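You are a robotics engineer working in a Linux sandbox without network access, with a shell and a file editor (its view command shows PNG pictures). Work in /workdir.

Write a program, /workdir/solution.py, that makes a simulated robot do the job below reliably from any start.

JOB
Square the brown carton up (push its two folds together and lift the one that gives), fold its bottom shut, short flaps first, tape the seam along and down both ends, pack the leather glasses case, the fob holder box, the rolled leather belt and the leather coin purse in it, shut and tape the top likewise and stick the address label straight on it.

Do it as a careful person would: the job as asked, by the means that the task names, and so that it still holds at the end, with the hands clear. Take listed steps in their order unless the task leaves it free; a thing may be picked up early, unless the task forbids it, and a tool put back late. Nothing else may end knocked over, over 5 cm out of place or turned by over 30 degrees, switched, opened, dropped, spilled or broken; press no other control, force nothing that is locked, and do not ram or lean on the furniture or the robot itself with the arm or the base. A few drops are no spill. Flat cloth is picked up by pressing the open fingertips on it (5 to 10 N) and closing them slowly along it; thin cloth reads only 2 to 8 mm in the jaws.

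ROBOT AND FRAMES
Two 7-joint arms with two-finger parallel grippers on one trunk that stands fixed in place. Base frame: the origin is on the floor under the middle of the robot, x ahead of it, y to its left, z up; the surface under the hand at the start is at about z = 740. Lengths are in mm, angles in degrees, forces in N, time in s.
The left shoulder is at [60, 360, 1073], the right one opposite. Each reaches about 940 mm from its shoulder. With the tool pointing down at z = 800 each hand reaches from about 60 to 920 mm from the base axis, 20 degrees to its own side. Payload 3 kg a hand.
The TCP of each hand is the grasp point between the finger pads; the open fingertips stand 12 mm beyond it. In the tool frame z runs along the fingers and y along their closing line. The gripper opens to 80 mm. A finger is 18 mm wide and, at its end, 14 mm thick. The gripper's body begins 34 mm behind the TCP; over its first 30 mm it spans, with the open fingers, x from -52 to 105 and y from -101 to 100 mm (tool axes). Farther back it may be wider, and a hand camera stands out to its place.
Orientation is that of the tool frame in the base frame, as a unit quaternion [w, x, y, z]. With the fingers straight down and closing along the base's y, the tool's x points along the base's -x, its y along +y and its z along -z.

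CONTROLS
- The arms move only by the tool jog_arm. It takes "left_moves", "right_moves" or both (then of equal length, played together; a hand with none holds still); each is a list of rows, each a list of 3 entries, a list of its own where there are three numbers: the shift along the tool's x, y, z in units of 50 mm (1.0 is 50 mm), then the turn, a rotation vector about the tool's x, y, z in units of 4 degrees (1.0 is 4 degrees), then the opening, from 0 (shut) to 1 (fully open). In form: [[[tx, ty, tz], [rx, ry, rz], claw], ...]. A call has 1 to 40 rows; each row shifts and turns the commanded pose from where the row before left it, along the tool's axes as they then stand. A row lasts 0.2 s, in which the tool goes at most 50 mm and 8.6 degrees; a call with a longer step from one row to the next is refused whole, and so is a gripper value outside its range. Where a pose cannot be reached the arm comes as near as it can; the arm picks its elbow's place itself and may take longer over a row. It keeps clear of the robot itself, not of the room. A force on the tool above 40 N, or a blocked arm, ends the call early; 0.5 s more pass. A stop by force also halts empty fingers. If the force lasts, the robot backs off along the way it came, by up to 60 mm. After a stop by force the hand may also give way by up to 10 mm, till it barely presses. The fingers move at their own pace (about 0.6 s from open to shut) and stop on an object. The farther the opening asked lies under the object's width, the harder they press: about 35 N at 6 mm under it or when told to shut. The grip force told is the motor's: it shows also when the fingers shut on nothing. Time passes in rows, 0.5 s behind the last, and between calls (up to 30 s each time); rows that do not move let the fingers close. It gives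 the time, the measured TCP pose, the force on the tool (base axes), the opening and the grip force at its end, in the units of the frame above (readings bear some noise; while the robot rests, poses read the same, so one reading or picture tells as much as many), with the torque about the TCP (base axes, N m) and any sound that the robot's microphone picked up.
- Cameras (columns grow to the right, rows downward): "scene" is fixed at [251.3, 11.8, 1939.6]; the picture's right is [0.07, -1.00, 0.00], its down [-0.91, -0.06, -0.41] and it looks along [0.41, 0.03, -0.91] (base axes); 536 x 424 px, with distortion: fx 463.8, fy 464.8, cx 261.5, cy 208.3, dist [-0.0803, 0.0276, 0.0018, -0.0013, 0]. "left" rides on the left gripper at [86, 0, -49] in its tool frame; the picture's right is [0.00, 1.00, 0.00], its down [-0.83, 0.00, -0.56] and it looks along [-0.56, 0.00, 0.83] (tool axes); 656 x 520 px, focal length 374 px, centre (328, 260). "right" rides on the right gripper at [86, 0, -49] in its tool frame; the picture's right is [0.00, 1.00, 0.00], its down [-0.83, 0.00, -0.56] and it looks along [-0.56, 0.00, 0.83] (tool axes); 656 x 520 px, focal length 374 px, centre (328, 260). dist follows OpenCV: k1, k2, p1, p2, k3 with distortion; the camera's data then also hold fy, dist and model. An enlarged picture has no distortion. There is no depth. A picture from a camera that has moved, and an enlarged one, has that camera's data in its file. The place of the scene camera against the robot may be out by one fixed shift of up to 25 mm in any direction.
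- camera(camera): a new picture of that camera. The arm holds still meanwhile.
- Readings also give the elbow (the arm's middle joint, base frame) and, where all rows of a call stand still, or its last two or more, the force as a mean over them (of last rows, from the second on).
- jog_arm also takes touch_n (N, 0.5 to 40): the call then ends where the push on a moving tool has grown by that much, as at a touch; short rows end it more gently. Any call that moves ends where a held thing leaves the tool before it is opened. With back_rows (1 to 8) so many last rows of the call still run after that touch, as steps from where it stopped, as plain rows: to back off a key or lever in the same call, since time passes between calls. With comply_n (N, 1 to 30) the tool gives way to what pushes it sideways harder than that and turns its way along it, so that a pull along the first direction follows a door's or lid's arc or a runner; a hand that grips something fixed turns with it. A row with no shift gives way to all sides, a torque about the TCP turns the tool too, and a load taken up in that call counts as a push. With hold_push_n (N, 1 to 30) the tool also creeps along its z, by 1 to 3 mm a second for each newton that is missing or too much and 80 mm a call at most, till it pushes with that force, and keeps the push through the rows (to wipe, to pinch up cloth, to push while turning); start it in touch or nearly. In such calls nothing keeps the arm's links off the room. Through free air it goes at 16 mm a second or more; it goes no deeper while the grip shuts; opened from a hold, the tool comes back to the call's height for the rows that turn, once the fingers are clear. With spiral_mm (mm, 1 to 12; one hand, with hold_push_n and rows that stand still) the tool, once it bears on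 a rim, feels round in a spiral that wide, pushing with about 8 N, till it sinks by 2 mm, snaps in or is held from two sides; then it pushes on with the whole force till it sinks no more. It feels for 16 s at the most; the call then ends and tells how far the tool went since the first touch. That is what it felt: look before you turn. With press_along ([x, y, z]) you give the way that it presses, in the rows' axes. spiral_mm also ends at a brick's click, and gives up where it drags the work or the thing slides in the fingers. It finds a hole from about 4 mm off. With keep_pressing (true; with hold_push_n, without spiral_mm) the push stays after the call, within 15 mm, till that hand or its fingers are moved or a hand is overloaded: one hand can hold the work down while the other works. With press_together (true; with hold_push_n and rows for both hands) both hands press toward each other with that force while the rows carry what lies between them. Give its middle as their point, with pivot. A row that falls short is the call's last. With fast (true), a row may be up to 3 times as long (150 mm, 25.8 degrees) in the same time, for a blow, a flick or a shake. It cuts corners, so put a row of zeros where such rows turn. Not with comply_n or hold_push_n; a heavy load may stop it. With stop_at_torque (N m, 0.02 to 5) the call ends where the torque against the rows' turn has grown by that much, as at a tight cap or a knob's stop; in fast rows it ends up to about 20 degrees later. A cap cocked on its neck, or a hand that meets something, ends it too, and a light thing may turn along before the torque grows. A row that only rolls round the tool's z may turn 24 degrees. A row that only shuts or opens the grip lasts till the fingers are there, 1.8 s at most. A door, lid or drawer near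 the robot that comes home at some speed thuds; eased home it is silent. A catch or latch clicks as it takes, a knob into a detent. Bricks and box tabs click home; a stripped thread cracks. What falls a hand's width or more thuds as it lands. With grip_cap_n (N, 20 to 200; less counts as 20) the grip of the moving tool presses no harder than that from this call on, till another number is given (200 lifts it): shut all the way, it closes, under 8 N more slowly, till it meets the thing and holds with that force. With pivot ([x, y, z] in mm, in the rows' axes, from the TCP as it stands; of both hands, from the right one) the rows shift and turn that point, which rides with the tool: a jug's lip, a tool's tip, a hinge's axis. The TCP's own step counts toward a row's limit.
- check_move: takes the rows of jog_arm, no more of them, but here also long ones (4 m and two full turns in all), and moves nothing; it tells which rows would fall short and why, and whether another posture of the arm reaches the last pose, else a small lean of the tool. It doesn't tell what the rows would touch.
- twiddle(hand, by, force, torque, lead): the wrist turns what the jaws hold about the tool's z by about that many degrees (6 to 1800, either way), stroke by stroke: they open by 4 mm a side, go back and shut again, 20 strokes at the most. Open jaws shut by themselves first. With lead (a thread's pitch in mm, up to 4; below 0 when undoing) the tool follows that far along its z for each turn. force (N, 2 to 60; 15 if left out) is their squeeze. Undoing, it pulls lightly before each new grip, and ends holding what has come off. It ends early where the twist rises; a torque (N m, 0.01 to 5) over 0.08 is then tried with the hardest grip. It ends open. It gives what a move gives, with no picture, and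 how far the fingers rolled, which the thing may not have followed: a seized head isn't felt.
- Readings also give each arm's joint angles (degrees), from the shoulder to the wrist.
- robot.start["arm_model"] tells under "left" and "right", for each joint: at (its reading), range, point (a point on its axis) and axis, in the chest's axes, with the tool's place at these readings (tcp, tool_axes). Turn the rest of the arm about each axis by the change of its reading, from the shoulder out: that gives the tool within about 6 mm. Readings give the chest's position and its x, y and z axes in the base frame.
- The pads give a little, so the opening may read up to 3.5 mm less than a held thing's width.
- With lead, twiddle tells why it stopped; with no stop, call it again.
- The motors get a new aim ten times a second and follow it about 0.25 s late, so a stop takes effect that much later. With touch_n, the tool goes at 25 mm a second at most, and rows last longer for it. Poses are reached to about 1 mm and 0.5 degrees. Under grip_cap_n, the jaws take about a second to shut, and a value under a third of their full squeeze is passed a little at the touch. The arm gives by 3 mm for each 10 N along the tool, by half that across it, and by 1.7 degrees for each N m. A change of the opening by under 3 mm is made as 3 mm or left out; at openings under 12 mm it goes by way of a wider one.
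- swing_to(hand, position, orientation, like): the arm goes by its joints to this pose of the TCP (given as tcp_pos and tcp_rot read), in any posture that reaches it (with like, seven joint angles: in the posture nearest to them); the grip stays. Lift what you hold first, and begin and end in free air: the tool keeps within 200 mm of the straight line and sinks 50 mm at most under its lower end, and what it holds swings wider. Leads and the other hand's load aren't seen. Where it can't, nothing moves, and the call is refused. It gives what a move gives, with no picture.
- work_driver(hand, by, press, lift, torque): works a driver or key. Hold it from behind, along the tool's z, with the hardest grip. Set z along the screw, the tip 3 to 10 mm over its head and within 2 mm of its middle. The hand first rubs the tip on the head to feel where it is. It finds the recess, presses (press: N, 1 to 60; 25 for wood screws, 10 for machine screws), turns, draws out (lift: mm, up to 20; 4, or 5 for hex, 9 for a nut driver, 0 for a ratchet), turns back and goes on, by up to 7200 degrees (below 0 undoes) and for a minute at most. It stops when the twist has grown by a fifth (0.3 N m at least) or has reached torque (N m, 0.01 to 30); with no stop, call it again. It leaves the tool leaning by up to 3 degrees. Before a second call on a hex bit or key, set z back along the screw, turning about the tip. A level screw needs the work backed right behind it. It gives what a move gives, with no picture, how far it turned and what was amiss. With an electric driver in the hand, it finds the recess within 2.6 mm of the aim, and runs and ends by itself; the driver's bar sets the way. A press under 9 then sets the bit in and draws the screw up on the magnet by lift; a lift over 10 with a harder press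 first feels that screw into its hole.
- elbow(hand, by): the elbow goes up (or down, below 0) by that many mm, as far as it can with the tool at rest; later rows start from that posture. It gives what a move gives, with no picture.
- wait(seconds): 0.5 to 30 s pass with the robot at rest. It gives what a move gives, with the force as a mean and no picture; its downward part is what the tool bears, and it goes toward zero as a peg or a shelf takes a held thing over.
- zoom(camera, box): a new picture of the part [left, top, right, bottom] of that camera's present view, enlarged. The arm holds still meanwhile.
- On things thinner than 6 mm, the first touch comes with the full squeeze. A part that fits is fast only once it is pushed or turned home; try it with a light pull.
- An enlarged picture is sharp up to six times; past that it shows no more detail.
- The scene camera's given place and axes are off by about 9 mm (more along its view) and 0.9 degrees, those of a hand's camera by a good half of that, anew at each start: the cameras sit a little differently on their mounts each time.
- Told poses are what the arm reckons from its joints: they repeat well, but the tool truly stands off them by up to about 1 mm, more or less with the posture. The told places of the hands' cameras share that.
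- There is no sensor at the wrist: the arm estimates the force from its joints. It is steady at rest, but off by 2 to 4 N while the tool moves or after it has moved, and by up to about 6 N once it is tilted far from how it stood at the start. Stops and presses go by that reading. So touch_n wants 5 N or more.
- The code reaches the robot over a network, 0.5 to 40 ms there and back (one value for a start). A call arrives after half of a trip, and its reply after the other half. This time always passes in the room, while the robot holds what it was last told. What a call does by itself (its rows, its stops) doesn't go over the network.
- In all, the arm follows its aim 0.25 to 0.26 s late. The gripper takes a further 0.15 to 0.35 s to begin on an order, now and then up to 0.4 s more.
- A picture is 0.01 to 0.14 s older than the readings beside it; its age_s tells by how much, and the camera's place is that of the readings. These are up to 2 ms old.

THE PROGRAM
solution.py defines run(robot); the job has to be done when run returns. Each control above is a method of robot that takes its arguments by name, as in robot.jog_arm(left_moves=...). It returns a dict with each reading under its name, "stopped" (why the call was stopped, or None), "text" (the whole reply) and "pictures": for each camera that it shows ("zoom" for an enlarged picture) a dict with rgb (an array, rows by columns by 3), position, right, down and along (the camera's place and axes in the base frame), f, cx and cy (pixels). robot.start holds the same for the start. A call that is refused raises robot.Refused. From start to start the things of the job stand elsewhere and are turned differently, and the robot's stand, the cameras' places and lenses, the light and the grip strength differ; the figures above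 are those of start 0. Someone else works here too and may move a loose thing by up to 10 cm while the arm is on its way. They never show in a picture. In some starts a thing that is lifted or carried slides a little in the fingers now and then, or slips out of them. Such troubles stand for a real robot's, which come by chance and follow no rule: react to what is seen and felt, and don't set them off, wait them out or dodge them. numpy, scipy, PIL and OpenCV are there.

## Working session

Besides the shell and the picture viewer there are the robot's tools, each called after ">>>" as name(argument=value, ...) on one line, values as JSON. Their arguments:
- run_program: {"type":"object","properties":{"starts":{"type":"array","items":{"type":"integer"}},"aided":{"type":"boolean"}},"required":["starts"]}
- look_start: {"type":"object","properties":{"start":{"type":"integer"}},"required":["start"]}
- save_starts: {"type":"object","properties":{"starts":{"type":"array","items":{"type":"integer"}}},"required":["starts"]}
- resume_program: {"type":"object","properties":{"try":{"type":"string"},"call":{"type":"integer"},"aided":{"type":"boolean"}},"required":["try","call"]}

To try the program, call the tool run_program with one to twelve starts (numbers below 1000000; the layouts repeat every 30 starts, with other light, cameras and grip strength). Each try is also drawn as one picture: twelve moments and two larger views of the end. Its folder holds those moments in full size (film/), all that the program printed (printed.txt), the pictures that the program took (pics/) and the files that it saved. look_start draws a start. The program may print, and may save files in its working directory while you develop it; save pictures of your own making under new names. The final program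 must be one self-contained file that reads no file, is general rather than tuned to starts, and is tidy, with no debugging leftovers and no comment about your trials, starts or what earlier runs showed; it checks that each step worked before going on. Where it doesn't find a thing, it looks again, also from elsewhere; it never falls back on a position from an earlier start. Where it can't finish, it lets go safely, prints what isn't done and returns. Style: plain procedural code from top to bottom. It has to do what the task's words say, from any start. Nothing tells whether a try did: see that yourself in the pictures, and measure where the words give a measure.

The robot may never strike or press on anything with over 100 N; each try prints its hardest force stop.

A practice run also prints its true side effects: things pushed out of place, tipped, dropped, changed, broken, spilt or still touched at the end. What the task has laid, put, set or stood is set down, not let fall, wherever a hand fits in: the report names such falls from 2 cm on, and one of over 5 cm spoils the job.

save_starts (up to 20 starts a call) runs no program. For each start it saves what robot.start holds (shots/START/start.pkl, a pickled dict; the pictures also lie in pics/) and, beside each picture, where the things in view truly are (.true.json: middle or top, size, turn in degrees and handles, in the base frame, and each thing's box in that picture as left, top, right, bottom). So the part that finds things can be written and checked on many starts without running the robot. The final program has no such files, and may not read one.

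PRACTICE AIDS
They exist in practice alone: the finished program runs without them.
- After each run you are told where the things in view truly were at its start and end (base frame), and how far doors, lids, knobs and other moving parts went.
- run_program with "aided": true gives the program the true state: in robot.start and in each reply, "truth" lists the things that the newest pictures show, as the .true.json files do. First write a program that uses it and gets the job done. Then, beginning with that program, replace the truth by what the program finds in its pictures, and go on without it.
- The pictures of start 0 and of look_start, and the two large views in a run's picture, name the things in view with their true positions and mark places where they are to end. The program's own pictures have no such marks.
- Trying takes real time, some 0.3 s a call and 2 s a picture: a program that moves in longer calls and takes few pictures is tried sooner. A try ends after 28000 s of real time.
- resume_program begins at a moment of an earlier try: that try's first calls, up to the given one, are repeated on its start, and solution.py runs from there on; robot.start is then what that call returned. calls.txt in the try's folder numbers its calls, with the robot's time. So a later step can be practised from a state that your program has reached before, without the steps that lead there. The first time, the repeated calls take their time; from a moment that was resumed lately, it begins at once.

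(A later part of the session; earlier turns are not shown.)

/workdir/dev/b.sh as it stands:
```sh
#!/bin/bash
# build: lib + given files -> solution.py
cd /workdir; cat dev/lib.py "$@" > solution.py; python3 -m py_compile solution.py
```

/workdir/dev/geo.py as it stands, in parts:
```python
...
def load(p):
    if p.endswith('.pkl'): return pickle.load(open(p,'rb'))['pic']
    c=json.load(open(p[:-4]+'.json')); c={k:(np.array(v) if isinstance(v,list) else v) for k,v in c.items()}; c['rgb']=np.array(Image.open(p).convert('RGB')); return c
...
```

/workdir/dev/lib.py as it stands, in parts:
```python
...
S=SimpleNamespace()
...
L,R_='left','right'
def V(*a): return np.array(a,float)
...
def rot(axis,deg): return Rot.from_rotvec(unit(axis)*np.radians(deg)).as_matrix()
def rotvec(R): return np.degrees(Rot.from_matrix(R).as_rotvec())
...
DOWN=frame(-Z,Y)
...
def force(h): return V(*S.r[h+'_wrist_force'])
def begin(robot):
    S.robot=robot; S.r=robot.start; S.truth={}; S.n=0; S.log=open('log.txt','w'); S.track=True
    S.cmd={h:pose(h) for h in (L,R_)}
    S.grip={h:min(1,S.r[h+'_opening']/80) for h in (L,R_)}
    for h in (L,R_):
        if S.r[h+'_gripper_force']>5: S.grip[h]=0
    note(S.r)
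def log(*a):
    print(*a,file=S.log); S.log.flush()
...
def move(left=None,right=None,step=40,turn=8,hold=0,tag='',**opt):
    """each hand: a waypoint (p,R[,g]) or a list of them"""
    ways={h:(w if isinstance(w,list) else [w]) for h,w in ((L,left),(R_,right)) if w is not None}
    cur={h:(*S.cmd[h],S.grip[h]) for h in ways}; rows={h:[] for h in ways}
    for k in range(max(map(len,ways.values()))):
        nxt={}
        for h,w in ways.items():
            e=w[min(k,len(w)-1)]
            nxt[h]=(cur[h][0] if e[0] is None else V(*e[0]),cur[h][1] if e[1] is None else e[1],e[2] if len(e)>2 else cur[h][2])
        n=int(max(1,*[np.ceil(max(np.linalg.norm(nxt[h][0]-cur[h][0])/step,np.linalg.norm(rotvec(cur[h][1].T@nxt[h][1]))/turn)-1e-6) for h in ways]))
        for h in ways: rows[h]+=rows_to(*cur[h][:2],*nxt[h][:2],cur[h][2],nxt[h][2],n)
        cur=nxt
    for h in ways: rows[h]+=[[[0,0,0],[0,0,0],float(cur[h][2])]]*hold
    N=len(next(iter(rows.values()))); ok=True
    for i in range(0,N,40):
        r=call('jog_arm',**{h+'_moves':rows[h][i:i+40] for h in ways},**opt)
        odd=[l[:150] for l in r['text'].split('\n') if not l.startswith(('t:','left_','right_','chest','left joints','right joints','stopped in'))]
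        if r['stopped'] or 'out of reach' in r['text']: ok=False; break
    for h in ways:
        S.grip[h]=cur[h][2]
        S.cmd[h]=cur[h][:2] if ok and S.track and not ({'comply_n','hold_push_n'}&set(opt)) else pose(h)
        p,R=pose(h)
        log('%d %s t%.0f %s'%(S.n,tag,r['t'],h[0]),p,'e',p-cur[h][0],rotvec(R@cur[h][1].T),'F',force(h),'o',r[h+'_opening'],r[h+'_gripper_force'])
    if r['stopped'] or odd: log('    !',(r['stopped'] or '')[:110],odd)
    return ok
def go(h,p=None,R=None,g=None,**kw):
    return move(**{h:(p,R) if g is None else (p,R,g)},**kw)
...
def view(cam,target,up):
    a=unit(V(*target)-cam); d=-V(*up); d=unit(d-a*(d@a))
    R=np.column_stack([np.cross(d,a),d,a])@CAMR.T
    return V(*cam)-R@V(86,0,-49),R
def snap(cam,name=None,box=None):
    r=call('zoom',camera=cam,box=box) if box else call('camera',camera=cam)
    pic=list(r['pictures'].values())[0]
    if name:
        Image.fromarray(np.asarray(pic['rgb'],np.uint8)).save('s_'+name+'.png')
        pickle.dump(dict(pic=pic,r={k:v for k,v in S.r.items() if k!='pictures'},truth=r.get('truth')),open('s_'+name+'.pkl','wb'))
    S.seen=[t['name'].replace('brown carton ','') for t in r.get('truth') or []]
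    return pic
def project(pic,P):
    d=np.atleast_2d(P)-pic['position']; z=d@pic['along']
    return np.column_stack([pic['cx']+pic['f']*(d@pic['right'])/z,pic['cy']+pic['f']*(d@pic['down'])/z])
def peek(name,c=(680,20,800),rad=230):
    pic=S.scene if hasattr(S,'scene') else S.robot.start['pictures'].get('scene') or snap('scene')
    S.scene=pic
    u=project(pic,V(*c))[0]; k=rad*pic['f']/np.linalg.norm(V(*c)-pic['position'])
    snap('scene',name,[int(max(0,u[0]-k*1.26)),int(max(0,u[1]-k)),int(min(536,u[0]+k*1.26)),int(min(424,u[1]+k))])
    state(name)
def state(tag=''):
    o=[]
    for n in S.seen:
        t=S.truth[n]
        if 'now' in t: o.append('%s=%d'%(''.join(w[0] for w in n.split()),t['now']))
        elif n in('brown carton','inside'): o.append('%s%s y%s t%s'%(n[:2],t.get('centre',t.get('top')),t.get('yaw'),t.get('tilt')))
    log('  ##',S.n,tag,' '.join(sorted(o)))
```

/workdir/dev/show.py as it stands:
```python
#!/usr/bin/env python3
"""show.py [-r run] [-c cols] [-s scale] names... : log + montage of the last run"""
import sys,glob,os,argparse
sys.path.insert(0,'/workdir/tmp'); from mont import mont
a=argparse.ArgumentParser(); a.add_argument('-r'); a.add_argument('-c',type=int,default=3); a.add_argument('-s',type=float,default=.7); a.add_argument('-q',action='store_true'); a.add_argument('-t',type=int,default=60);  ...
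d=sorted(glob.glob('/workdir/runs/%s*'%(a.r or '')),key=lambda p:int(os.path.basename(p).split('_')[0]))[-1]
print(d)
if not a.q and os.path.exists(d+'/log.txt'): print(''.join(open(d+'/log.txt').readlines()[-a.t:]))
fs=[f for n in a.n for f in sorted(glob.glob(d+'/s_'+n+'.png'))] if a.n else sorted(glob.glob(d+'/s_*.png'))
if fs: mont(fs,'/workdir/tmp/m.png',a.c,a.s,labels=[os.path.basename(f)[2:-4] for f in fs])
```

```bash
cd /workdir; dev/show.py -c 3 -s 0.8 | cut -c1-150
```

```text
/workdir/runs/008_start27
  ## 2 0 br[665.0, 92.0, 748.0] y-91.0 t4 btf=0 bw=178 fbf=0 ftf=0 in[623.0, 98.0, 820.0] y-91.0 tNone lbf=0 ltf=0 lw=2 rbf=0
3 sq t20 r [ 664.2 -154.7  777.1] e [ 0.8 -1.4 -0.1] [-0.1  0.1 -0. ] F [ 2.5 -5.7 -0.1] o 0.0 21.6
  ## 3  br[665.0, 94.0, 748.0] y-91.0 t4 btf=0 bw=178 fbf=0 ftf=0 in[623.0, 99.0, 820.0] y-91.0 tNone lbf=0 ltf=0 lw=2 rbf=0
4 sq t21 r [ 664.3 -153.3  778.4] e [ 0.9 -3.   0.7] [-0.1  0.1 -0.2] F [ 2.7 -8.4 -0.3] o 0.0 21.4
  ## 4  br[665.0, 95.0, 749.0] y-91.0 t4 btf=0 bw=178 fbf=0 ftf=0 in[623.0, 100.0, 820.0] y-91.0 tNone lbf=0 ltf=0 lw=2 rbf=0
5 sq t22 r [ 664.  -151.6  778.8] e [ 0.6 -4.3  0.6] [-0.1  0.1 -0.2] F [  2.9 -10.7   0.3] o 0.0 21.3
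  ## 5  br[666.0, 96.0, 749.0] y-90.0 t4 btf=0 bw=178 fbf=0 ftf=0 in[624.0, 102.0, 821.0] y-90.0 tNone lbf=0 ltf=0 lw=2 rbf=0
6 sq t22 r [ 665.1 -150.2  779.6] e [ 1.7 -5.9  0.9] [-0.2  0.1 -0.2] F [  2.2 -14.    0.7] o 0.0 21.6
  ## 6  br[667.0, 98.0, 749.0] y-90.0 t4 btf=0 bw=178 fbf=0 ftf=0 in[624.0, 103.0, 821.0] y-90.0 tNone lbf=0 ltf=0 lw=2 rbf=0
7 sq t23 r [ 665.1 -148.7  780.2] e [ 1.7 -7.4  1. ] [-0.2  0.1 -0.2] F [  1.6 -17.5   1.5] o 0.0 22.5
  ## 7  br[667.0, 99.0, 750.0] y-90.0 t5 btf=0 bw=178 fbf=0 ftf=0 in[625.0, 105.0, 821.0] y-90.0 tNone lbf=0 ltf=0 lw=2 rbf=0
8 sq t24 r [ 665.1 -147.2  780.4] e [ 1.7 -8.9  0.7] [-0.2  0.1 -0.3] F [  1.6 -19.6   1.7] o 0.0 21.6
  ## 8  br[667.0, 101.0, 750.0] y-90.0 t5 btf=0 bw=178 fbf=0 ftf=0 in[625.0, 106.0, 821.0] y-90.0 tNone lbf=0 ltf=0 lw=2 rbf=0
9 sq t25 r [ 665.9 -145.7  780.8] e [  2.5 -10.4   0.6] [-0.4  0.1 -0.5] F [  1.8 -22.5   2.2] o 0.0 21.3
  ## 9  br[667.0, 102.0, 750.0] y-90.0 t5 btf=0 bw=178 fbf=0 ftf=0 in[625.0, 108.0, 822.0] y-90.0 tNone lbf=0 ltf=0 lw=2 rbf=0
10 sq t26 r [ 666.5 -144.3  781.7] e [  3.1 -12.    1. ] [-0.5  0.2 -0.5] F [  1.8 -25.5   2.9] o 0.0 21.7
  ## 10  br[667.0, 103.0, 750.0] y-90.0 t5 btf=0 bw=178 fbf=0 ftf=0 in[625.0, 109.0, 822.0] y-90.0 tNone lbf=0 ltf=0 lw=2 rbf=0
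11 sq t27 r [ 666.  -142.9  782.4] e [  2.6 -13.6   1.2] [-0.6  0.2 -0.5] F [  1.4 -27.1   3.1] o 0.0 21.8
  ## 11  br[667.0, 105.0, 751.0] y-90.0 t5 btf=0 bw=178 fbf=0 ftf=0 in[625.0, 111.0, 822.0] y-90.0 tNone lbf=0 ltf=0 lw=2 rbf=0
12 sq t28 r [ 666.6 -141.7  782.5] e [  3.2 -15.4   0.8] [-0.6  0.2 -0.5] F [  0.9 -29.1   2.9] o 0.0 21.8
  ## 12  br[667.0, 106.0, 751.0] y-90.0 t5 btf=0 bw=178 fbf=0 ftf=0 in[625.0, 112.0, 822.0] y-90.0 tNone lbf=0 ltf=0 lw=2 rbf=0
13 sq t29 r [ 666.7 -140.3  783.3] e [  3.3 -17.    1.1] [-0.7  0.2 -0.6] F [  0.6 -31.8   3.3] o 0.0 21.5
  ## 13  br[668.0, 107.0, 751.0] y-90.0 t5 btf=0 bw=178 fbf=0 ftf=0 in[626.0, 114.0, 822.0] y-90.0 tNone lbf=0 ltf=0 lw=2 rbf=0
14 sq t30 r [ 667.7 -138.5  783.9] e [  4.3 -18.2   1.2] [-0.8  0.2 -0.6] F [  0.3 -35.9   4.6] o 0.0 21.9
  ## 14  br[668.0, 109.0, 751.0] y-90.0 t5 btf=0 bw=178 fbf=0 ftf=0 in[626.0, 116.0, 823.0] y-90.0 tNone lbf=0 ltf=0 lw=2 rbf=0
15 sq t31 r [ 667.7 -137.   784.9] e [  4.3 -19.7   1.7] [-0.9  0.2 -0.8] F [  1.1 -37.8   5.2] o 0.0 21.8
  ## 15  br[668.0, 110.0, 751.0] y-90.0 t6 btf=0 bw=178 fbf=0 ftf=0 in[626.0, 117.0, 823.0] y-90.0 tNone lbf=0 ltf=0 lw=2 rbf=0
16 sq t32 r [ 668.4 -134.5  785.9] e [  5.  -20.2   2.2] [-1.   0.2 -0.8] F [0.5 1.8 0.8] o 0.0 0.2
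    ! stopped in row 2 (right hand): the force on the tool passed its limit at 43 N (the readings are from after the ['stops so far: 1, the hardest at
  ## 16  br[668.0, 109.0, 742.0] y-90.0 t0 btf=0 bw=178 fbf=0 ftf=0 in[626.0, 109.0, 814.0] y-90.0 tNone lbf=0 ltf=0 lw=2 rbf=0
  ## 17 1 bbf=0 br[668.0, 109.0, 742.0] y-90.0 t0 btf=0 bw=178 fbf=0 in[626.0, 109.0, 814.0] y-90.0 tNone lbf=0 ltf=0 lw=2 rbf=0
  ## 18  bbf=0 br[668.0, 109.0, 742.0] y-90.0 t0 btf=0 bw=178 fbf=0 in[626.0, 109.0, 814.0] y-90.0 tNone lbf=0 ltf=0 lw=2 rbf=0
19 up t37 r [ 667.9 -130.8  797.3] e [-0.5 -1.3 -0.6] [ 0.1  0.1 -0. ] F [ 2.5  0.5 -1. ] o 0.0 0.0
    !  ['stops so far: 1, the hardest at 43 N']
  ## 19  bbf=0 br[668.0, 109.0, 742.0] y-90.0 t0 btf=0 bw=178 fbf=0 in[626.0, 109.0, 814.0] y-90.0 tNone lbf=0 ltf=0 lw=2 rbf=0
20 up t38 r [ 668.1 -125.5  809.4] e [-0.3 -1.  -0.5] [ 0.1  0.1 -0. ] F [ 1.6 -0.1  0.4] o 0.0 0.1
    !  ['stops so far: 1, the hardest at 43 N']
  ## 20  bbf=0 br[668.0, 109.0, 742.0] y-90.0 t0 btf=0 bw=178 fbf=0 in[626.0, 109.0, 814.0] y-90.0 tNone lbf=0 ltf=0 lw=2 rbf=0
21 up t39 r [ 668.7 -120.9  821.4] e [ 0.3 -1.4 -0.5] [ 0.1 -0.1  0. ] F [1.1 0.7 0.6] o 0.0 0.0
    !  ['stops so far: 1, the hardest at 43 N']
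  ## 21  bbf=0 br[668.0, 109.0, 742.0] y-90.0 t0 btf=0 bw=178 fbf=0 in[626.0, 109.0, 814.0] y-90.0 tNone lbf=0 ltf=0 lw=2 rbf=0
22 up t40 r [ 668.8 -115.7  832.8] e [ 0.4 -1.2 -1.1] [ 0.1  0.1 -0. ] F [1.7 0.9 0.3] o 0.0 0.1
    !  ['stops so far: 1, the hardest at 43 N']
  ## 22  bbf=0 br[668.0, 109.0, 742.0] y-90.0 t0 btf=0 bw=178 fbf=0 in[626.0, 109.0, 814.0] y-90.0 tNone lbf=0 ltf=0 lw=2 rbf=0
23 up t41 r [ 668.8 -110.6  845.3] e [ 0.4 -1.1 -0.6] [ 0.1  0.1 -0. ] F [1.8 0.6 1.3] o 0.0 0.1
    !  ['stops so far: 1, the hardest at 43 N']
  ## 23  bbf=0 br[668.0, 109.0, 742.0] y-90.0 t0 btf=0 bw=178 fbf=0 in[626.0, 109.0, 814.0] y-90.0 tNone lbf=0 ltf=0 lw=2 rbf=0
  ## 24 2 bbf=0 br[668.0, 109.0, 742.0] y-90.0 t0 bw=178 fbf=0 ftf=0 in[626.0, 109.0, 814.0] y-90.0 tNone lbf=0 ltf=0 lw=2 rbf=0
```

```bash
cd /workdir; python3 - <<'E'
s=open('dev/lib.py').read()
s=s.replace("'right joints','stopped in'","'right joints','stopped in','stops so'")
i=s.index("def state(")
s=s[:i]+'''def state(tag=''):
    o=[]
    for n in S.seen:
        t=S.truth[n]
        if 'now' in t and (abs(t['now'])>1.5) and n not in('left wall','right wall'): o.append('%s=%d'%(''.join(w[0] for w in n.split()),t['now']))
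        elif n in('left wall','right wall') and 'back wall' not in S.seen: o.append('%s=%d'%(''.join(w[0] for w in n.split()),t['now']))
        elif n=='brown carton': o.append('@%d,%d,%d y%s t%s'%(*t['centre'],t.get('yaw'),t.get('tilt')))
    log('  ##',S.n,tag,' '.join(sorted(o)))
'''
s=s.replace("""log('%d %s t%.0f %s'%(S.n,tag,r['t'],h[0]),p,'e',p-cur[h][0],rotvec(R@cur[h][1].T),'F',force(h),'o',r[h+'_opening'],r[h+'_gripper_force'])""",
"""e=p-cur[h][0]; ea=np.linalg.norm(rotvec(R@cur[h][1].T))
        if tag or not ok or np.linalg.norm(e)>2.5: log('%d %s %s (%.0f %.0f %.0f) e(%.0f %.0f %.0f|%.0f) F(%.0f %.0f %.0f) o%.0f'%(S.n,tag,h[0],*p,*e,ea,*force(h),r[h+'_opening']))""")
open('dev/lib.py','w').write(s)
E
cat > dev/e1.py <<'E'
def run(robot):
    begin(robot)
    go(R_,[450,-250,950],DOWN,1)
    def zoomat(h,P,name,w):
        pic=snap(h); u=project(pic,P)[0]; snap(h,name,[int(u[0]-w),int(u[1]-w*.79),int(u[0]+w),int(u[1]+w*.79)])
    v=view(V(400,-150,790),V(660,-150,790),[0,0,-1])
    move(right=(v[0]+[0,0,100],v[1])); move(right=v)
    zoomat(R_,V(560,-140,745),'a',55)
    v=view(V(420,-60,790),V(660,-60,790),[0,0,-1]); move(right=v)
    zoomat(R_,V(560,20,745),'b',90)
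    v=view(V(420,-60,790),V(660,-60,790),[0,0,-1]); move(right=(v[0]+[0,-200,200],DOWN))
    v=view(V(400,190,790),V(660,190,790),[0,0,-1])
    move(left=(v[0]+[0,0,100],v[1],1)); move(left=v)
    zoomat(L,V(560,180,745),'c',55)
    v=view(V(560,260,850),V(620,190,745),[0,0,-1])
    move(left=(S.cmd[L][0]+[0,0,150],None));move(left=(v[0]+[0,0,100],v[1],1)); move(left=v)
    zoomat(L,V(620,190,745),'d',70)
E
dev/b.sh dev/e1.py
```

```text
(no output)
```

>>> resume_program(try="007_start27", call=8, aided=true)

```text
start 27: the program crashed; ended at 17 s after 5 calls; force stops 0; side effects: none; picture: runs/009_start27/film.png
truly, at the start (base frame, mm): brown carton middle [730.0, 90.0, 742.0], turned -90.0 degrees; leather glasses case middle [825.0, 335.0, 761.0], turned -93.0 degrees; brown carton inside top [688.0, 90.0, 813.0], turned -90.0 degrees; fob holder box middle [730.0, 335.0, 763.0], turned -86.0 degrees; rolled leather belt middle [635.0, 385.0, 760.0], turned 120.0 degrees; leather coin purse middle [638.0, 285.0, 757.0], turned -2.0 degrees; address label middle [774.0, -405.0, 815.0], turned -90.0 degrees; brown carton right bottom flap middle [651.0, -80.0, 744.0], turned to -0.0 degrees (shut 90.0, open 0.0); brown carton back bottom flap middle [647.0, -50.0, 751.0], turned to 0.0 degrees (shut 90.0, open 0.0); red tape gun middle [740.0, -249.0, 769.0], turned 0.0 degrees; brown carton back wall middle [731.0, -50.0, 751.0], turned to 178.0 degrees (shut 90.0, open 0.0); brown carton back top flap middle [814.0, -50.0, 751.0], turned to 0.0 degrees (shut 90.0, open 0.0); brown carton left bottom flap middle [651.0, 120.0, 748.0], turned to 0.0 degrees (shut 90.0, open 0.0); brown carton front bottom flap middle [647.0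, 90.0, 742.0], turned to 0.0 degrees (shut 90.0, open 0.0); label feeder middle [800.0, -405.0, 777.0], turned -90.0 degrees; order board middle [730.0, 335.0, 743.0], turned -90.0 degrees
truly, at the end (base frame, mm): brown carton middle [665.0, 91.0, 742.0], turned -91.0 degrees; leather glasses case middle [825.0, 335.0, 761.0], turned -93.0 degrees; brown carton inside top [623.0, 92.0, 813.0], turned -91.0 degrees; fob holder box middle [730.0, 335.0, 763.0], turned -86.0 degrees; rolled leather belt middle [635.0, 385.0, 760.0], turned 120.0 degrees; leather coin purse middle [638.0, 285.0, 757.0], turned -2.0 degrees; address label middle [774.0, -405.0, 815.0], turned -90.0 degrees; brown carton right bottom flap middle [582.0, -77.0, 744.0], turned to -0.0 degrees (shut 90.0, open 0.0); brown carton back bottom flap middle [579.0, -47.0, 751.0], turned to 0.0 degrees (shut 90.0, open 0.0); brown carton back wall middle [662.0, -49.0, 751.0], turned to 178.0 degrees (shut 90.0, open 0.0); order board middle [730.0, 335.0, 743.0], turned -90.0 degrees; brown carton front bottom flap middle [581.0, 93.0, 742.0], turned to 0.0 degrees (shut 90.0, open 0.0); brown carton back top flap middle [746.0, -50.0, 751.0], turned to 0.0 degrees (shut 90.0, open 0.0); brown carton left bottom flap middle [586.0, 123.0, 748.0], turned to 0.0 degrees (shut 90.0, open 0.0); red tape gun middle [740.0, -249.0, 769.0], turned 0.0 degrees; brown carton left wall middle [666.0, 121.0, 748.0], turned to 2.0 degrees (shut 90.0, open 0.0)
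truly, parts that move: brown carton right bottom flap turns from 90 (shut) to 0 (open) degrees: -0 at the start, -0 to -0 on the way, -0 at the end; brown carton back bottom flap turns from 90 (shut) to 0 (open) degrees: 0 at the start, 0 to 0 on the way, 0 at the end; brown carton back wall turns from 90 (shut) to 0 (open) degrees: 178 at the start, 178 to 178 on the way, 178 at the end; brown carton back top flap turns from 90 (shut) to 0 (open) degrees: 0 at the start, 0 to 0 on the way, 0 at the end; brown carton left bottom flap turns from 90 (shut) to 0 (open) degrees: 0 at the start, 0 to 0 on the way, 0 at the end; brown carton front bottom flap turns from 90 (shut) to 0 (open) degrees: 0 at the start, 0 to 0 on the way, 0 at the end; brown carton front top flap turns from 90 (shut) to 0 (open) degrees: 0 at the start, 0 to 0 on the way, 0 at the end; brown carton left wall turns from 90 (shut) to 0 (open) degrees: 2 at the start, 2 to 2 on the way, 2 at the end
Traceback (most recent call last):
  File "solution.py", line 110, in run
    zoomat(R_,V(560,-140,745),'a',55)
    ~~~~~~^^^^^^^^^^^^^^^^^^^^^^^^^^^
  File "solution.py", line 107, in zoomat
    pic=snap(h); u=project(pic,P)[0]; snap(h,name,[int(u[0]-w),int(u[1]-w*.79),int(u[0]+w),int(u[1]+w*.79)])
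                                      ~~~~^^^^^^^^^^^^^^^^^^^^^^^^^^^^^^^^^^^^^^^^^^^^^^^^^^^^^^^^^^^^^^^^^^
  File "solution.py", line 79, in snap
    r=call('zoom',camera=cam,box=box) if box else call('camera',camera=cam)
      ~~~~^^^^^^^^^^^^^^^^^^^^^^^^^^^
  File "solution.py", line 33, in call
    r=getattr(S.robot,name)(**kw); S.n+=1
Refused: -103 is not a number from 0 to 520
```

```bash
cd /workdir; dev/show.py -c 2 -s 0.9 | cut -c1-150
```

```text
/workdir/runs/009_start27
3  r (489 -150 926) e(0 0 92|0) F(-1 2 5) o79
    !  ['right hand out of reach, approached as far as the arm can: row 1 (row 1: joint 6 at its end (1 is at the shoulder); short by 25.0 mm and 0.0 
```

View /workdir/tmp/m.png

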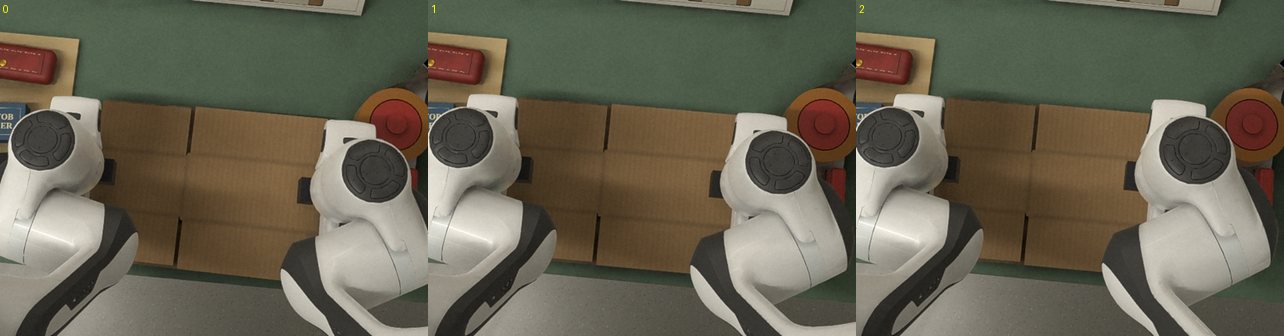

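```bash
cd /workdir; cat > dev/kin.py <<'E'
import numpy as np, pickle
from scipy.spatial.transform import Rotation as Rot
from scipy.optimize import least_squares
_s=pickle.load(open('/workdir/shots/0/start.pkl','rb')); AM=_s['arm_model']; CH=np.array([0,0,1072.9])
def _rod(a,t):
    K=np.array([[0,-a[2],a[1]],[a[2],0,-a[0]],[-a[1],a[0],0]]); return np.eye(3)+np.sin(t)*K+(1-np.cos(t))*K@K
def fk(h,q,full=False):
    m=AM[h]; R=np.eye(3); t=np.zeros(3); pts=[]; axs=[]
    for i in range(7):
        a=np.array(m['axis'][i]); a=a/np.linalg.norm(a); p=np.array(m['point'][i])
        pts.append(R@p+t+CH); axs.append(R@a)
        Ri=_rod(a,np.radians(q[i]-m['at'][i])); t=R@(p-Ri@p)+t; R=R@Ri
    P=R@np.array(m['tcp'])+t+CH; T=R@np.array(m['tool_axes']).T
    return (P,T,np.array(pts),np.array(axs)) if full else (P,T)
LO=np.array([r[0] for r in AM['right']['range']]); HI=np.array([r[1] for r in AM['right']['range']])
HOME=np.array([15,-5,5,126,0,59,20.])
def ik(h,p,R,q0=HOME,it=60,w0=.03):
    q=np.array(q0,float); mid=(LO+HI)/2
    for k in range(it):
        P,T,pts,axs=fk(h,q,True)
        e=np.r_[(p-P)/300,Rot.from_matrix(R@T.T).as_rotvec()]
        J=np.vstack([np.cross(axs,P-pts).T/300,axs.T])
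        u=(q-mid)/((HI-LO)/2); g=-np.sign(u)*np.abs(u)**7
        Ji=J.T@np.linalg.inv(J@J.T+2e-3*np.eye(6))
        N=np.eye(7)-np.linalg.pinv(J)@J
        d=Ji@e+(N@g)*(w0*10 if k<it-8 else 0)
        d*=min(1,.3/max(1e-9,np.abs(d).max()))
        q=np.clip(q+np.degrees(d),LO,HI)
    P,T=fk(h,q)
    return q,np.linalg.norm(p-P)+5*np.degrees(np.linalg.norm(Rot.from_matrix(R@T.T).as_rotvec()))
def margin(q):
    m=np.minimum(q-LO,HI-q); m[3]=min(HI[3]-q[3],q[3]-27); return m.min()
def path(h,poses,q0=HOME,verbose=True):
    q=np.array(q0,float); p0,R0=fk(h,q); out=[]
    for p,R in poses:
        p=np.array(p,float); rv=Rot.from_matrix(R0.T@R).as_rotvec(); n=int(max(1,np.linalg.norm(p-p0)/50,np.linalg.norm(rv)/.2)); worst=0; mm=99
        for i in range(1,n+1):
            q,e=ik(h,p0+(p-p0)*i/n,R0@Rot.from_rotvec(rv*i/n).as_matrix(),q,it=14); worst=max(worst,e); mm=min(mm,margin(q))
        p0,R0=p,R; out.append((q,worst,mm))
        if verbose:
            pts=fk(h,q,True)[2]
            print(h[0],np.round(p).astype(int),'q',np.round(q).astype(int),'err %.0f marg %.0f'%(worst,mm),'elb',np.round(pts[3]).astype(int),'wr',np.round(pts[5]).astype(int))
    return out
E
cat > tmp/k1.py <<'E'
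import sys; sys.path.insert(0,'/workdir/dev')
from lib import *; from kin import *
print(fk('right',[-1.6,33.4,-2.2,126.3,3.4,20.4,-6.5])[0])
for cam,t in [((520,-330,800),(600,-150,745)),((420,-230,770),(600,-150,760))]:
    v=view(V(*cam),t,[0,0,-1]); path('right',[(v[0]+[0,0,100],v[1]),v])
    v=view(V(*cam),t,[0,0,1]); path('right',[(v[0]+[0,0,100],v[1]),v])
print('tool forward')
for z in (800,900,1000,1100,1200):
  for p in ([650,-200,z],[650,0,z],[650,150,z]):
    R=rot(Y,-90)@DOWN
    best=max(((margin(q) if e<2 else -e),tuple(np.round(q).astype(int).tolist())) for q,e in [ik('right',V(*p),R,HOME+np.random.uniform(-1,1,7)*[40,40,70,20,120,30,100]) for _ in range(8)])
    print(p,best)
E
python3 tmp/k1.py
```

```text
[ 599.7 -399.8  752.9]
r [ 560 -241  918] q [  19    6  -10  140   76   35 -123] err 0 marg 30 elb [ 172 -338 1379] wr [ 453 -300 1107]
r [ 560 -241  818] q [  17   21   -8  135   93   35 -141] err 0 marg 36 elb [ 246 -315 1338] wr [ 476 -293 1020]
r [ 550 -263  834] q [-17  47   2 127 100 107   5] err 0 marg 47 elb [ 337 -441 1226] wr [ 452 -464  851]
r [ 550 -263  734] q [-17  65   2 114  98 107   1] err 0 marg 34 elb [ 367 -453 1133] wr [ 458 -467  751]
r [ 503 -193  909] q [  1  16  18 165  -2 -33  -6] err 178 marg 0 elb [ 224 -333 1354] wr [ 289 -277  971]
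r [ 503 -193  809] q [  1  37  17 161  -2 -33 -13] err 315 marg 0 elb [ 313 -334 1278] wr [ 267 -276  892]
r [ 499 -195  822] q [-25  64  21 140 125 123 -35] err 0 marg 27 elb [ 361 -468 1141] wr [ 324 -328  776]
r [ 499 -195  722] q [-24  82  18 124 119 123 -36] err 0 marg 17 elb [ 367 -467 1041] wr [ 325 -329  675]
tool forward
[650, -200, 800] (np.float64(28.584882298883855), (79, 66, -49, 124, -135, 56, -150))
[650, 0, 800] (np.float64(-48.45595265329994), (88, 99, -54, 85, 94, -33, 7))
[650, 150, 800] (np.float64(7.94376378928763), (78, 71, -37, 81, -97, 48, -201))
[650, -200, 900] (np.float64(4.880918654207477), (-66, 94, 69, 136, 158, 73, 102))
[650, 0, 900] (np.float64(3.8991512854431924), (96, 95, -61, 104, 77, -29, 23))
[650, 150, 900] (np.float64(-9.197744294101994), (3, 74, 60, 96, -164, 91, 119))
[650, -200, 1000] (np.float64(-74.33731651410488), (-73, -99, 97, 128, 164, 23, -71))
[650, 0, 1000] (np.float64(9.20303381590076), (-78, -88, 108, 118, 52, -24, 43))
[650, 150, 1000] (np.float64(1.3288631253105905), (1, 62, 64, 100, -155, 88, 118))
[650, -200, 1100] (np.float64(-13.206695796368056), (-75, -99, 87, 129, 164, 25, -69))
[650, 0, 1100] (np.float64(11.742982214475308), (-75, -79, 98, 123, 31, -21, 52))
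[650, 150, 1100] (np.float64(9.232761777965365), (-76, -90, 89, 102, 13, 2, 76))
[650, -200, 1200] (np.float64(8.666588203155612), (106, -65, -74, 137, -155, 65, 99))
[650, 0, 1200] (np.float64(19.66480172975595), (-75, -79, 90, 103, 118, -3, -38))
[650, 150, 1200] (np.float64(22.117802334770474), (-76, -77, 87, 99, 2, 4, 74))
```

```bash
cd /workdir; cat >> dev/lib.py <<'E'
def zoomat(h,P,name,w):
    pic=snap(h); u=np.clip(project(pic,P)[0],[w+1,w+1],[655-w,519-w]); return snap(h,name,[int(u[0]-w),int(u[1]-w*.79),int(u[0]+w),int(u[1]+w*.79)])
E
cat > dev/e1.py <<'E'
def run(robot):
    begin(robot)
    go(R_,[500,-250,950],DOWN,1)
    v=view(V(520,-290,800),V(640,-150,765),[0,0,-1])
    move(right=(v[0]+[0,0,100],v[1])); move(right=v,tag='v')
    zoomat(R_,V(600,-148,745),'a',55)
    v=view(V(450,-180,790),V(640,-100,710),[0,0,-1]); move(right=(v[0]+[0,0,40],v[1])); move(right=v,tag='v')
    zoomat(R_,V(545,-135,745),'b',55)
    zoomat(R_,V(545,0,745),'c',55)
    go(R_,[500,-300,1000],DOWN,1)
    v=view(V(520,320,830),V(640,190,785),[0,0,-1])
    move(left=(V(520,300,1000),v[1],1));move(left=(v[0]+[0,0,100],v[1],1)); move(left=v,tag='v')
    zoomat(L,V(610,190,745),'d',55)
E
dev/b.sh dev/e1.py
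```

```text
(no output)
```

>>> resume_program(try="007_start27", call=8, aided=true)

```text
start 27: the program ran to its end; ended at 30 s after 17 calls; force stops 0; side effects: none; picture: runs/010_start27/film.png
truly, at the start (base frame, mm): brown carton middle [730.0, 90.0, 742.0], turned -90.0 degrees; leather glasses case middle [825.0, 335.0, 761.0], turned -93.0 degrees; brown carton inside top [688.0, 90.0, 813.0], turned -90.0 degrees; fob holder box middle [730.0, 335.0, 763.0], turned -86.0 degrees; rolled leather belt middle [635.0, 385.0, 760.0], turned 120.0 degrees; leather coin purse middle [638.0, 285.0, 757.0], turned -2.0 degrees; address label middle [774.0, -405.0, 815.0], turned -90.0 degrees; brown carton right bottom flap middle [651.0, -80.0, 744.0], turned to -0.0 degrees (shut 90.0, open 0.0); brown carton back bottom flap middle [647.0, -50.0, 751.0], turned to 0.0 degrees (shut 90.0, open 0.0); red tape gun middle [740.0, -249.0, 769.0], turned 0.0 degrees; brown carton back wall middle [731.0, -50.0, 751.0], turned to 178.0 degrees (shut 90.0, open 0.0); brown carton back top flap middle [814.0, -50.0, 751.0], turned to 0.0 degrees (shut 90.0, open 0.0); brown carton left bottom flap middle [651.0, 120.0, 748.0], turned to 0.0 degrees (shut 90.0, open 0.0); brown carton front bottom flap middle [647.0, 90.0, 742.0], turned to 0.0 degrees (shut 90.0, open 0.0); label feeder middle [800.0, -405.0, 777.0], turned -90.0 degrees; order board middle [730.0, 335.0, 743.0], turned -90.0 degrees
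truly, at the end (base frame, mm): brown carton middle [665.0, 91.0, 742.0], turned -91.0 degrees; leather glasses case middle [825.0, 335.0, 761.0], turned -93.0 degrees; brown carton inside top [623.0, 92.0, 813.0], turned -91.0 degrees; fob holder box middle [730.0, 335.0, 763.0], turned -86.0 degrees; rolled leather belt middle [635.0, 385.0, 760.0], turned 120.0 degrees; leather coin purse middle [638.0, 285.0, 757.0], turned -2.0 degrees; address label middle [774.0, -405.0, 815.0], turned -90.0 degrees; brown carton left bottom flap middle [586.0, 123.0, 748.0], turned to 0.0 degrees (shut 90.0, open 0.0); brown carton left wall middle [666.0, 121.0, 748.0], turned to 2.0 degrees (shut 90.0, open 0.0); brown carton front bottom flap middle [581.0, 93.0, 742.0], turned to 0.0 degrees (shut 90.0, open 0.0); order board middle [730.0, 335.0, 743.0], turned -90.0 degrees; brown carton left top flap middle [745.0, 120.0, 748.0], turned to 0.0 degrees (shut 90.0, open 0.0); brown carton front top flap middle [749.0, 90.0, 742.0], turned to 0.0 degrees (shut 90.0, open 0.0); brown carton back bottom flap middle [579.0, -47.0, 751.0], turned to 0.0 degrees (shut 90.0, open 0.0); brown carton back wall middle [662.0, -49.0, 751.0], turned to 178.0 degrees (shut 90.0, open 0.0); brown carton right bottom flap middle [582.0, -77.0, 744.0], turned to -0.0 degrees (shut 90.0, open 0.0)
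truly, parts that move: brown carton right bottom flap turns from 90 (shut) to 0 (open) degrees: -0 at the start, -0 to -0 on the way, -0 at the end; brown carton back bottom flap turns from 90 (shut) to 0 (open) degrees: 0 at the start, 0 to 0 on the way, 0 at the end; brown carton back wall turns from 90 (shut) to 0 (open) degrees: 178 at the start, 178 to 178 on the way, 178 at the end; brown carton back top flap turns from 90 (shut) to 0 (open) degrees: 0 at the start, 0 to 0 on the way, 0 at the end; brown carton left bottom flap turns from 90 (shut) to 0 (open) degrees: 0 at the start, 0 to 0 on the way, 0 at the end; brown carton front bottom flap turns from 90 (shut) to 0 (open) degrees: 0 at the start, 0 to 0 on the way, 0 at the end; brown carton right wall turns from 90 (shut) to 0 (open) degrees: 2 at the start, 2 to 2 on the way, 2 at the end; brown carton left wall turns from 90 (shut) to 0 (open) degrees: 2 at the start, 2 to 2 on the way, 2 at the end
```

```bash
cd /workdir; dev/show.py -c 2 -s 0.9 | cut -c1-150
```

```text
/workdir/runs/010_start27
3 v r (582 -216 828) e(-0 1 2|0) F(2 -1 2) o79
7 v r (541 -142 799) e(-0 0 1|0) F(2 -2 2) o79
15 v l (586 248 851) e(0 -1 0|0) F(-0 -0 1) o80
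```

View /workdir/tmp/m.png

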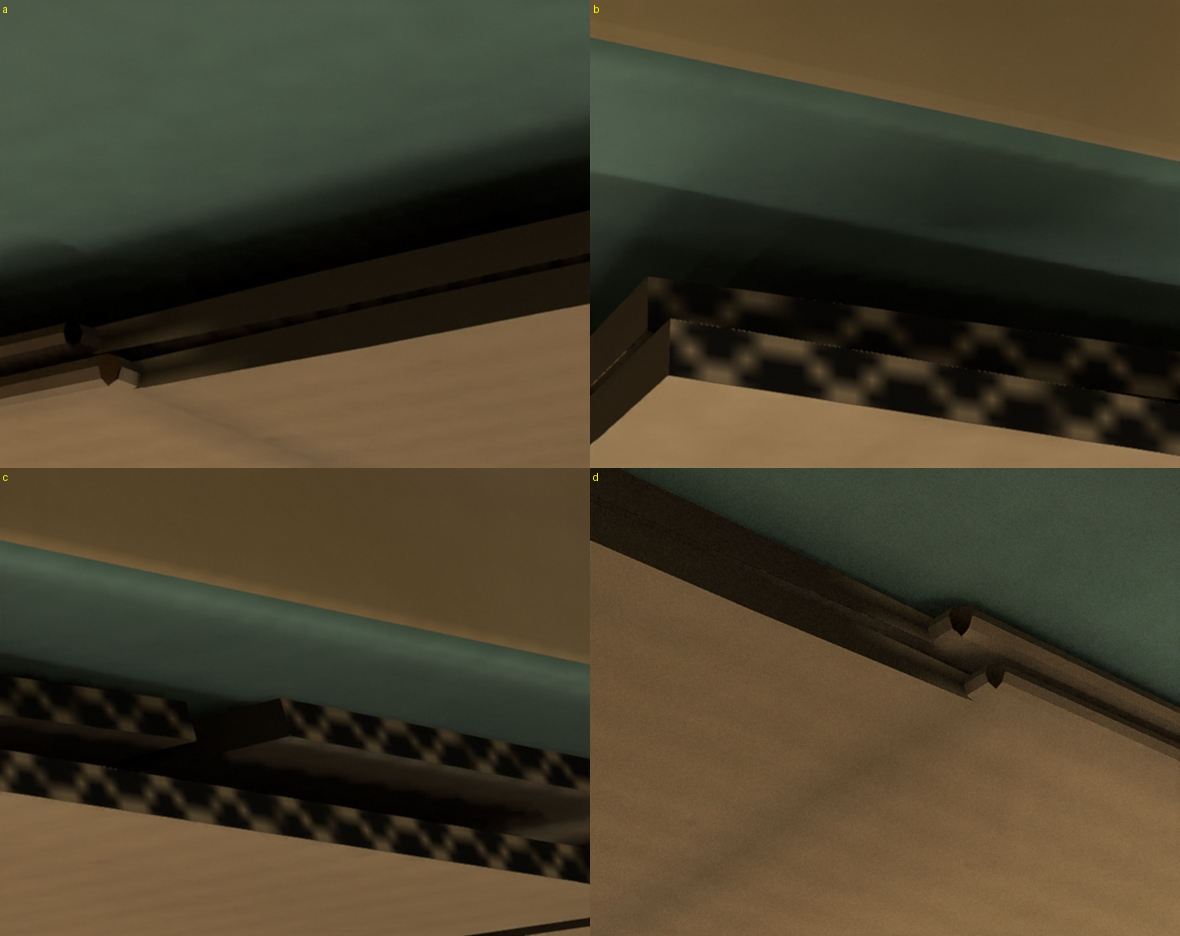

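```bash
cd /workdir; cat > dev/e1.py <<'E'
def run(robot):
    begin(robot)
    def fold_pose(side,y,tilt,h,x):
        # side +1 left, -1 right; camera inward; tilt>0 leans outward; inner tip edge at (y,740+h)
        R=rot(X,-side*tilt)@rot(Z,side*90)@DOWN
        return V(x,y,740+h)-R@V(9,0,12.5),R
    move(left=(V(600,300,950),rot(Z,90)@DOWN,0),right=(V(600,-200,950),rot(Z,-90)@DOWN,0))
    peek('0')
    for tl,hl,tr,hr in [(0,1,0,2),(8,1,-8,4),(10,3,10,10),(10,2,10,11),(10,3,10,8),(10,4.5,10,9.5),(-8,1,8,2)]:
        log('VAR',tl,hl,tr,hr)
        c=V(*S.truth['brown carton']['centre']); x,y=c[:2]
        a=fold_pose(1,y+110,tl,hl,x); b=fold_pose(-1,y-250,tr,hr,x)
        move(left=[(a[0]+[0,0,30],a[1]),a],right=[(b[0]+[0,0,30],b[1]),b])
        for d in (0,5,10,14,17):
            ok=move(left=fold_pose(1,y+100-d,tl,hl,x),right=fold_pose(-1,y-240+d,tr,hr,x),step=3,tag='sq' if d==17 else '')
            if not ok or S.truth['back wall']['now']<176: break
        state()
        if S.truth['back wall']['now']<176: break
        move(left=a,right=b,step=5)
    peek('1')
E
sed -i 's/or np.linalg.norm(e)>2.5:/or np.linalg.norm(e)>20:/' dev/lib.py
dev/b.sh dev/e1.py
```

```text
(no output)
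```

>>> resume_program(try="007_start27", call=8, aided=true)

```text
start 27: the program ran to its end; ended at 73 s after 53 calls; force stops 2, the hardest at 47 N; side effects: carton left is still touched; picture: runs/011_start27/film.png
truly, at the start (base frame, mm): brown carton middle [730.0, 90.0, 742.0], turned -90.0 degrees; leather glasses case middle [825.0, 335.0, 761.0], turned -93.0 degrees; brown carton inside top [688.0, 90.0, 813.0], turned -90.0 degrees; fob holder box middle [730.0, 335.0, 763.0], turned -86.0 degrees; rolled leather belt middle [635.0, 385.0, 760.0], turned 120.0 degrees; leather coin purse middle [638.0, 285.0, 757.0], turned -2.0 degrees; address label middle [774.0, -405.0, 815.0], turned -90.0 degrees; brown carton right bottom flap middle [651.0, -80.0, 744.0], turned to -0.0 degrees (shut 90.0, open 0.0); brown carton back bottom flap middle [647.0, -50.0, 751.0], turned to 0.0 degrees (shut 90.0, open 0.0); red tape gun middle [740.0, -249.0, 769.0], turned 0.0 degrees; brown carton back wall middle [731.0, -50.0, 751.0], turned to 178.0 degrees (shut 90.0, open 0.0); brown carton back top flap middle [814.0, -50.0, 751.0], turned to 0.0 degrees (shut 90.0, open 0.0); brown carton left bottom flap middle [651.0, 120.0, 748.0], turned to 0.0 degrees (shut 90.0, open 0.0); brown carton front bottom flap middle [647.0, 90.0, 742.0], turned to 0.0 degrees (shut 90.0, open 0.0); label feeder middle [800.0, -405.0, 777.0], turned -90.0 degrees; order board middle [730.0, 335.0, 743.0], turned -90.0 degrees
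truly, at the end (base frame, mm): brown carton middle [664.0, 168.0, 742.0], turned -91.0 degrees; leather glasses case middle [830.0, 358.0, 761.0], turned -96.0 degrees; brown carton inside top [622.0, 169.0, 813.0], turned -91.0 degrees; fob holder box middle [736.0, 364.0, 763.0], turned -89.0 degrees; rolled leather belt middle [643.0, 418.0, 760.0], turned 117.0 degrees; leather coin purse middle [641.0, 317.0, 757.0], turned -5.0 degrees; address label middle [774.0, -405.0, 815.0], turned -90.0 degrees; brown carton left wall middle [664.0, 198.0, 748.0], turned to 2.0 degrees (shut 90.0, open 0.0); brown carton left top flap middle [744.0, 197.0, 748.0], turned to -0.0 degrees (shut 90.0, open 0.0); brown carton left bottom flap middle [584.0, 199.0, 748.0], turned to -0.0 degrees (shut 90.0, open 0.0); brown carton front top flap middle [748.0, 166.0, 742.0], turned to 0.2 degrees (shut 90.0, open 0.0); brown carton front bottom flap middle [580.0, 169.0, 742.0], turned to 0.1 degrees (shut 90.0, open 0.0); order board middle [736.0, 366.0, 743.0], turned -93.0 degrees; red tape gun middle [740.0, -249.0, 769.0], turned 0.0 degrees; brown carton back wall middle [661.0, 28.0, 751.0], turned to 178.0 degrees (shut 90.0, open 0.0); brown carton back top flap middle [745.0, 27.0, 751.0], turned to 0.0 degrees (shut 90.0, open 0.0)
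truly, parts that move: brown carton right bottom flap turns from 90 (shut) to 0 (open) degrees: -0 at the start, -0 to -0 on the way, -0 at the end; brown carton back bottom flap turns from 90 (shut) to 0 (open) degrees: 0 at the start, 0 to 0 on the way, 0 at the end; brown carton back wall turns from 90 (shut) to 0 (open) degrees: 178 at the start, 177.6 to 178 on the way, 178 at the end; brown carton back top flap turns from 90 (shut) to 0 (open) degrees: 0 at the start, 0 to 0 on the way, 0 at the end; brown carton left bottom flap turns from 90 (shut) to 0 (open) degrees: 0 at the start, 0 to 0 on the way, -0 at the end; brown carton front bottom flap turns from 90 (shut) to 0 (open) degrees: 0 at the start, 0 to 0.1 on the way, 0.1 at the end; brown carton right wall turns from 90 (shut) to 0 (open) degrees: 2 at the start, 2 to 2.4 on the way, 2 at the end; brown carton left wall turns from 90 (shut) to 0 (open) degrees: 2 at the start, 2 to 2.4 on the way, 2 at the end
```

```bash
cd /workdir; dev/show.py -c 2 -s 0.9 | cut -c1-150
```

```text
/workdir/runs/011_start27
  ## 3 0 @665,91,742 y-91.0 t0 bw=178
VAR 0 1 0 2
4  l (664 210 752) e(-1 -0 -2|0) F(1 2 0) o0
4  r (664 -168 754) e(-1 0 -1|1) F(2 0 2) o0
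    ! stopped in row 7 (left hand): the force on the tool passed its limit at 40 N (the readings are from after the  []
9 sq l (666 199 754) e(1 16 1|1) F(0 33 4) o0
9 sq r (667 -158 755) e(2 -17 0|1) F(2 -31 4) o0
  ## 9  @667,91,742 y-91.0 t0 bw=178
VAR 8 1 -8 4
16 sq l (666 201 753) e(1 16 1|1) F(-0 31 7) o0
16 sq r (668 -156 758) e(2 -17 0|1) F(-1 -28 5) o0
  ## 16  @664,92,742 y-90.0 t0 bw=178
VAR 10 3 10 10
18  l (660 214 754) e(-3 1 0|1) F(3 0 2) o0
18  r (662 -169 762) e(-1 0 1|1) F(2 1 0) o0
    ! stopped in row 4 (left hand): the force on the tool passed its limit at 47 N (the readings are from after the  []
23 sq l (664 202 754) e(2 16 1|1) F(2 31 1) o0
23 sq r (665 -158 760) e(2 -16 -1|1) F(2 -29 0) o0
  ## 23  @666,92,742 y-90.0 t0 bw=177
VAR 10 2 10 11
30 sq l (666 202 755) e(2 16 2|1) F(2 30 2) o0
30 sq r (666 -159 762) e(2 -17 1|1) F(2 -31 -1) o0
  ## 30  @667,92,742 y-90.0 t0 bw=177
VAR 10 3 10 8
37 sq l (666 202 756) e(2 16 2|1) F(-1 32 -0) o0
37 sq r (666 -158 759) e(2 -16 1|1) F(2 -33 -0) o0
  ## 37  @666,92,743 y-90.0 t0 bw=177
VAR 10 4.5 10 9.5
44 sq l (665 186 761) e(1 -0 6|0) F(0 5 5) o0
44 sq r (664 -143 762) e(-0 -1 2|0) F(3 -8 -0) o0
  ## 44  @666,108,742 y-89.0 t0 bw=178
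VAR -8 1 8 2
51 sq l (667 220 761) e(1 -1 7|0) F(3 6 9) o0
51 sq r (667 -105 756) e(1 -1 3|0) F(2 -7 -2) o0
  ## 51  @665,145,742 y-89.0 t0 bw=178
  ## 53 1 @664,168,742 y-91.0 t0 lw=2 rw=2
```

```bash
cd /workdir; cat > dev/e1.py <<'E'
def run(robot):
    begin(robot)
    def fold_pose(side,y,tilt,h,x):
        R=rot(X,-side*tilt)@rot(Z,side*90)@DOWN
        return V(x,y,740+h)-R@V(9,0,12.5),R
    move(left=(V(600,300,950),rot(Z,90)@DOWN,0),right=(V(600,-200,950),rot(Z,-90)@DOWN,0))
    peek('0')
    for tl,hl,tr,hr,d in [(10,2.5,10,9,8),(10,2.5,10,9,13),(10,2.5,10,9,17),(10,2.5,10,10.5,17)]:
        log('VAR',tl,hl,tr,hr,d)
        c=V(*S.truth['brown carton']['centre']); x,y=c[:2]
        a=fold_pose(1,y+112,tl,hl,x); b=fold_pose(-1,y-252,tr,hr,x)
        move(left=[(a[0]+[0,0,30],a[1]),a],right=[(b[0]+[0,0,30],b[1]),b],step=10)
        move(left=fold_pose(1,y+100-d,tl,hl,x),right=fold_pose(-1,y-240+d,tr,hr,x),step=3,tag='sq')
        for al in (3,5,8,12,18):
            A=np.radians(al)
            ok=move(right=fold_pose(-1,y-100-140*np.cos(A)+d,tr,hr+140*np.sin(A)-4.9,x),step=2,tag='l%d'%al); state()
            if S.truth['brown carton']['tilt']>=2: break
        if S.truth['back wall']['now']<170: break
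        move(right=fold_pose(-1,y-240+d,tr,hr,x),step=3)
        move(left=a,right=b,step=5)
    peek('1')
E
dev/b.sh dev/e1.py
```

```text
(no output)
```

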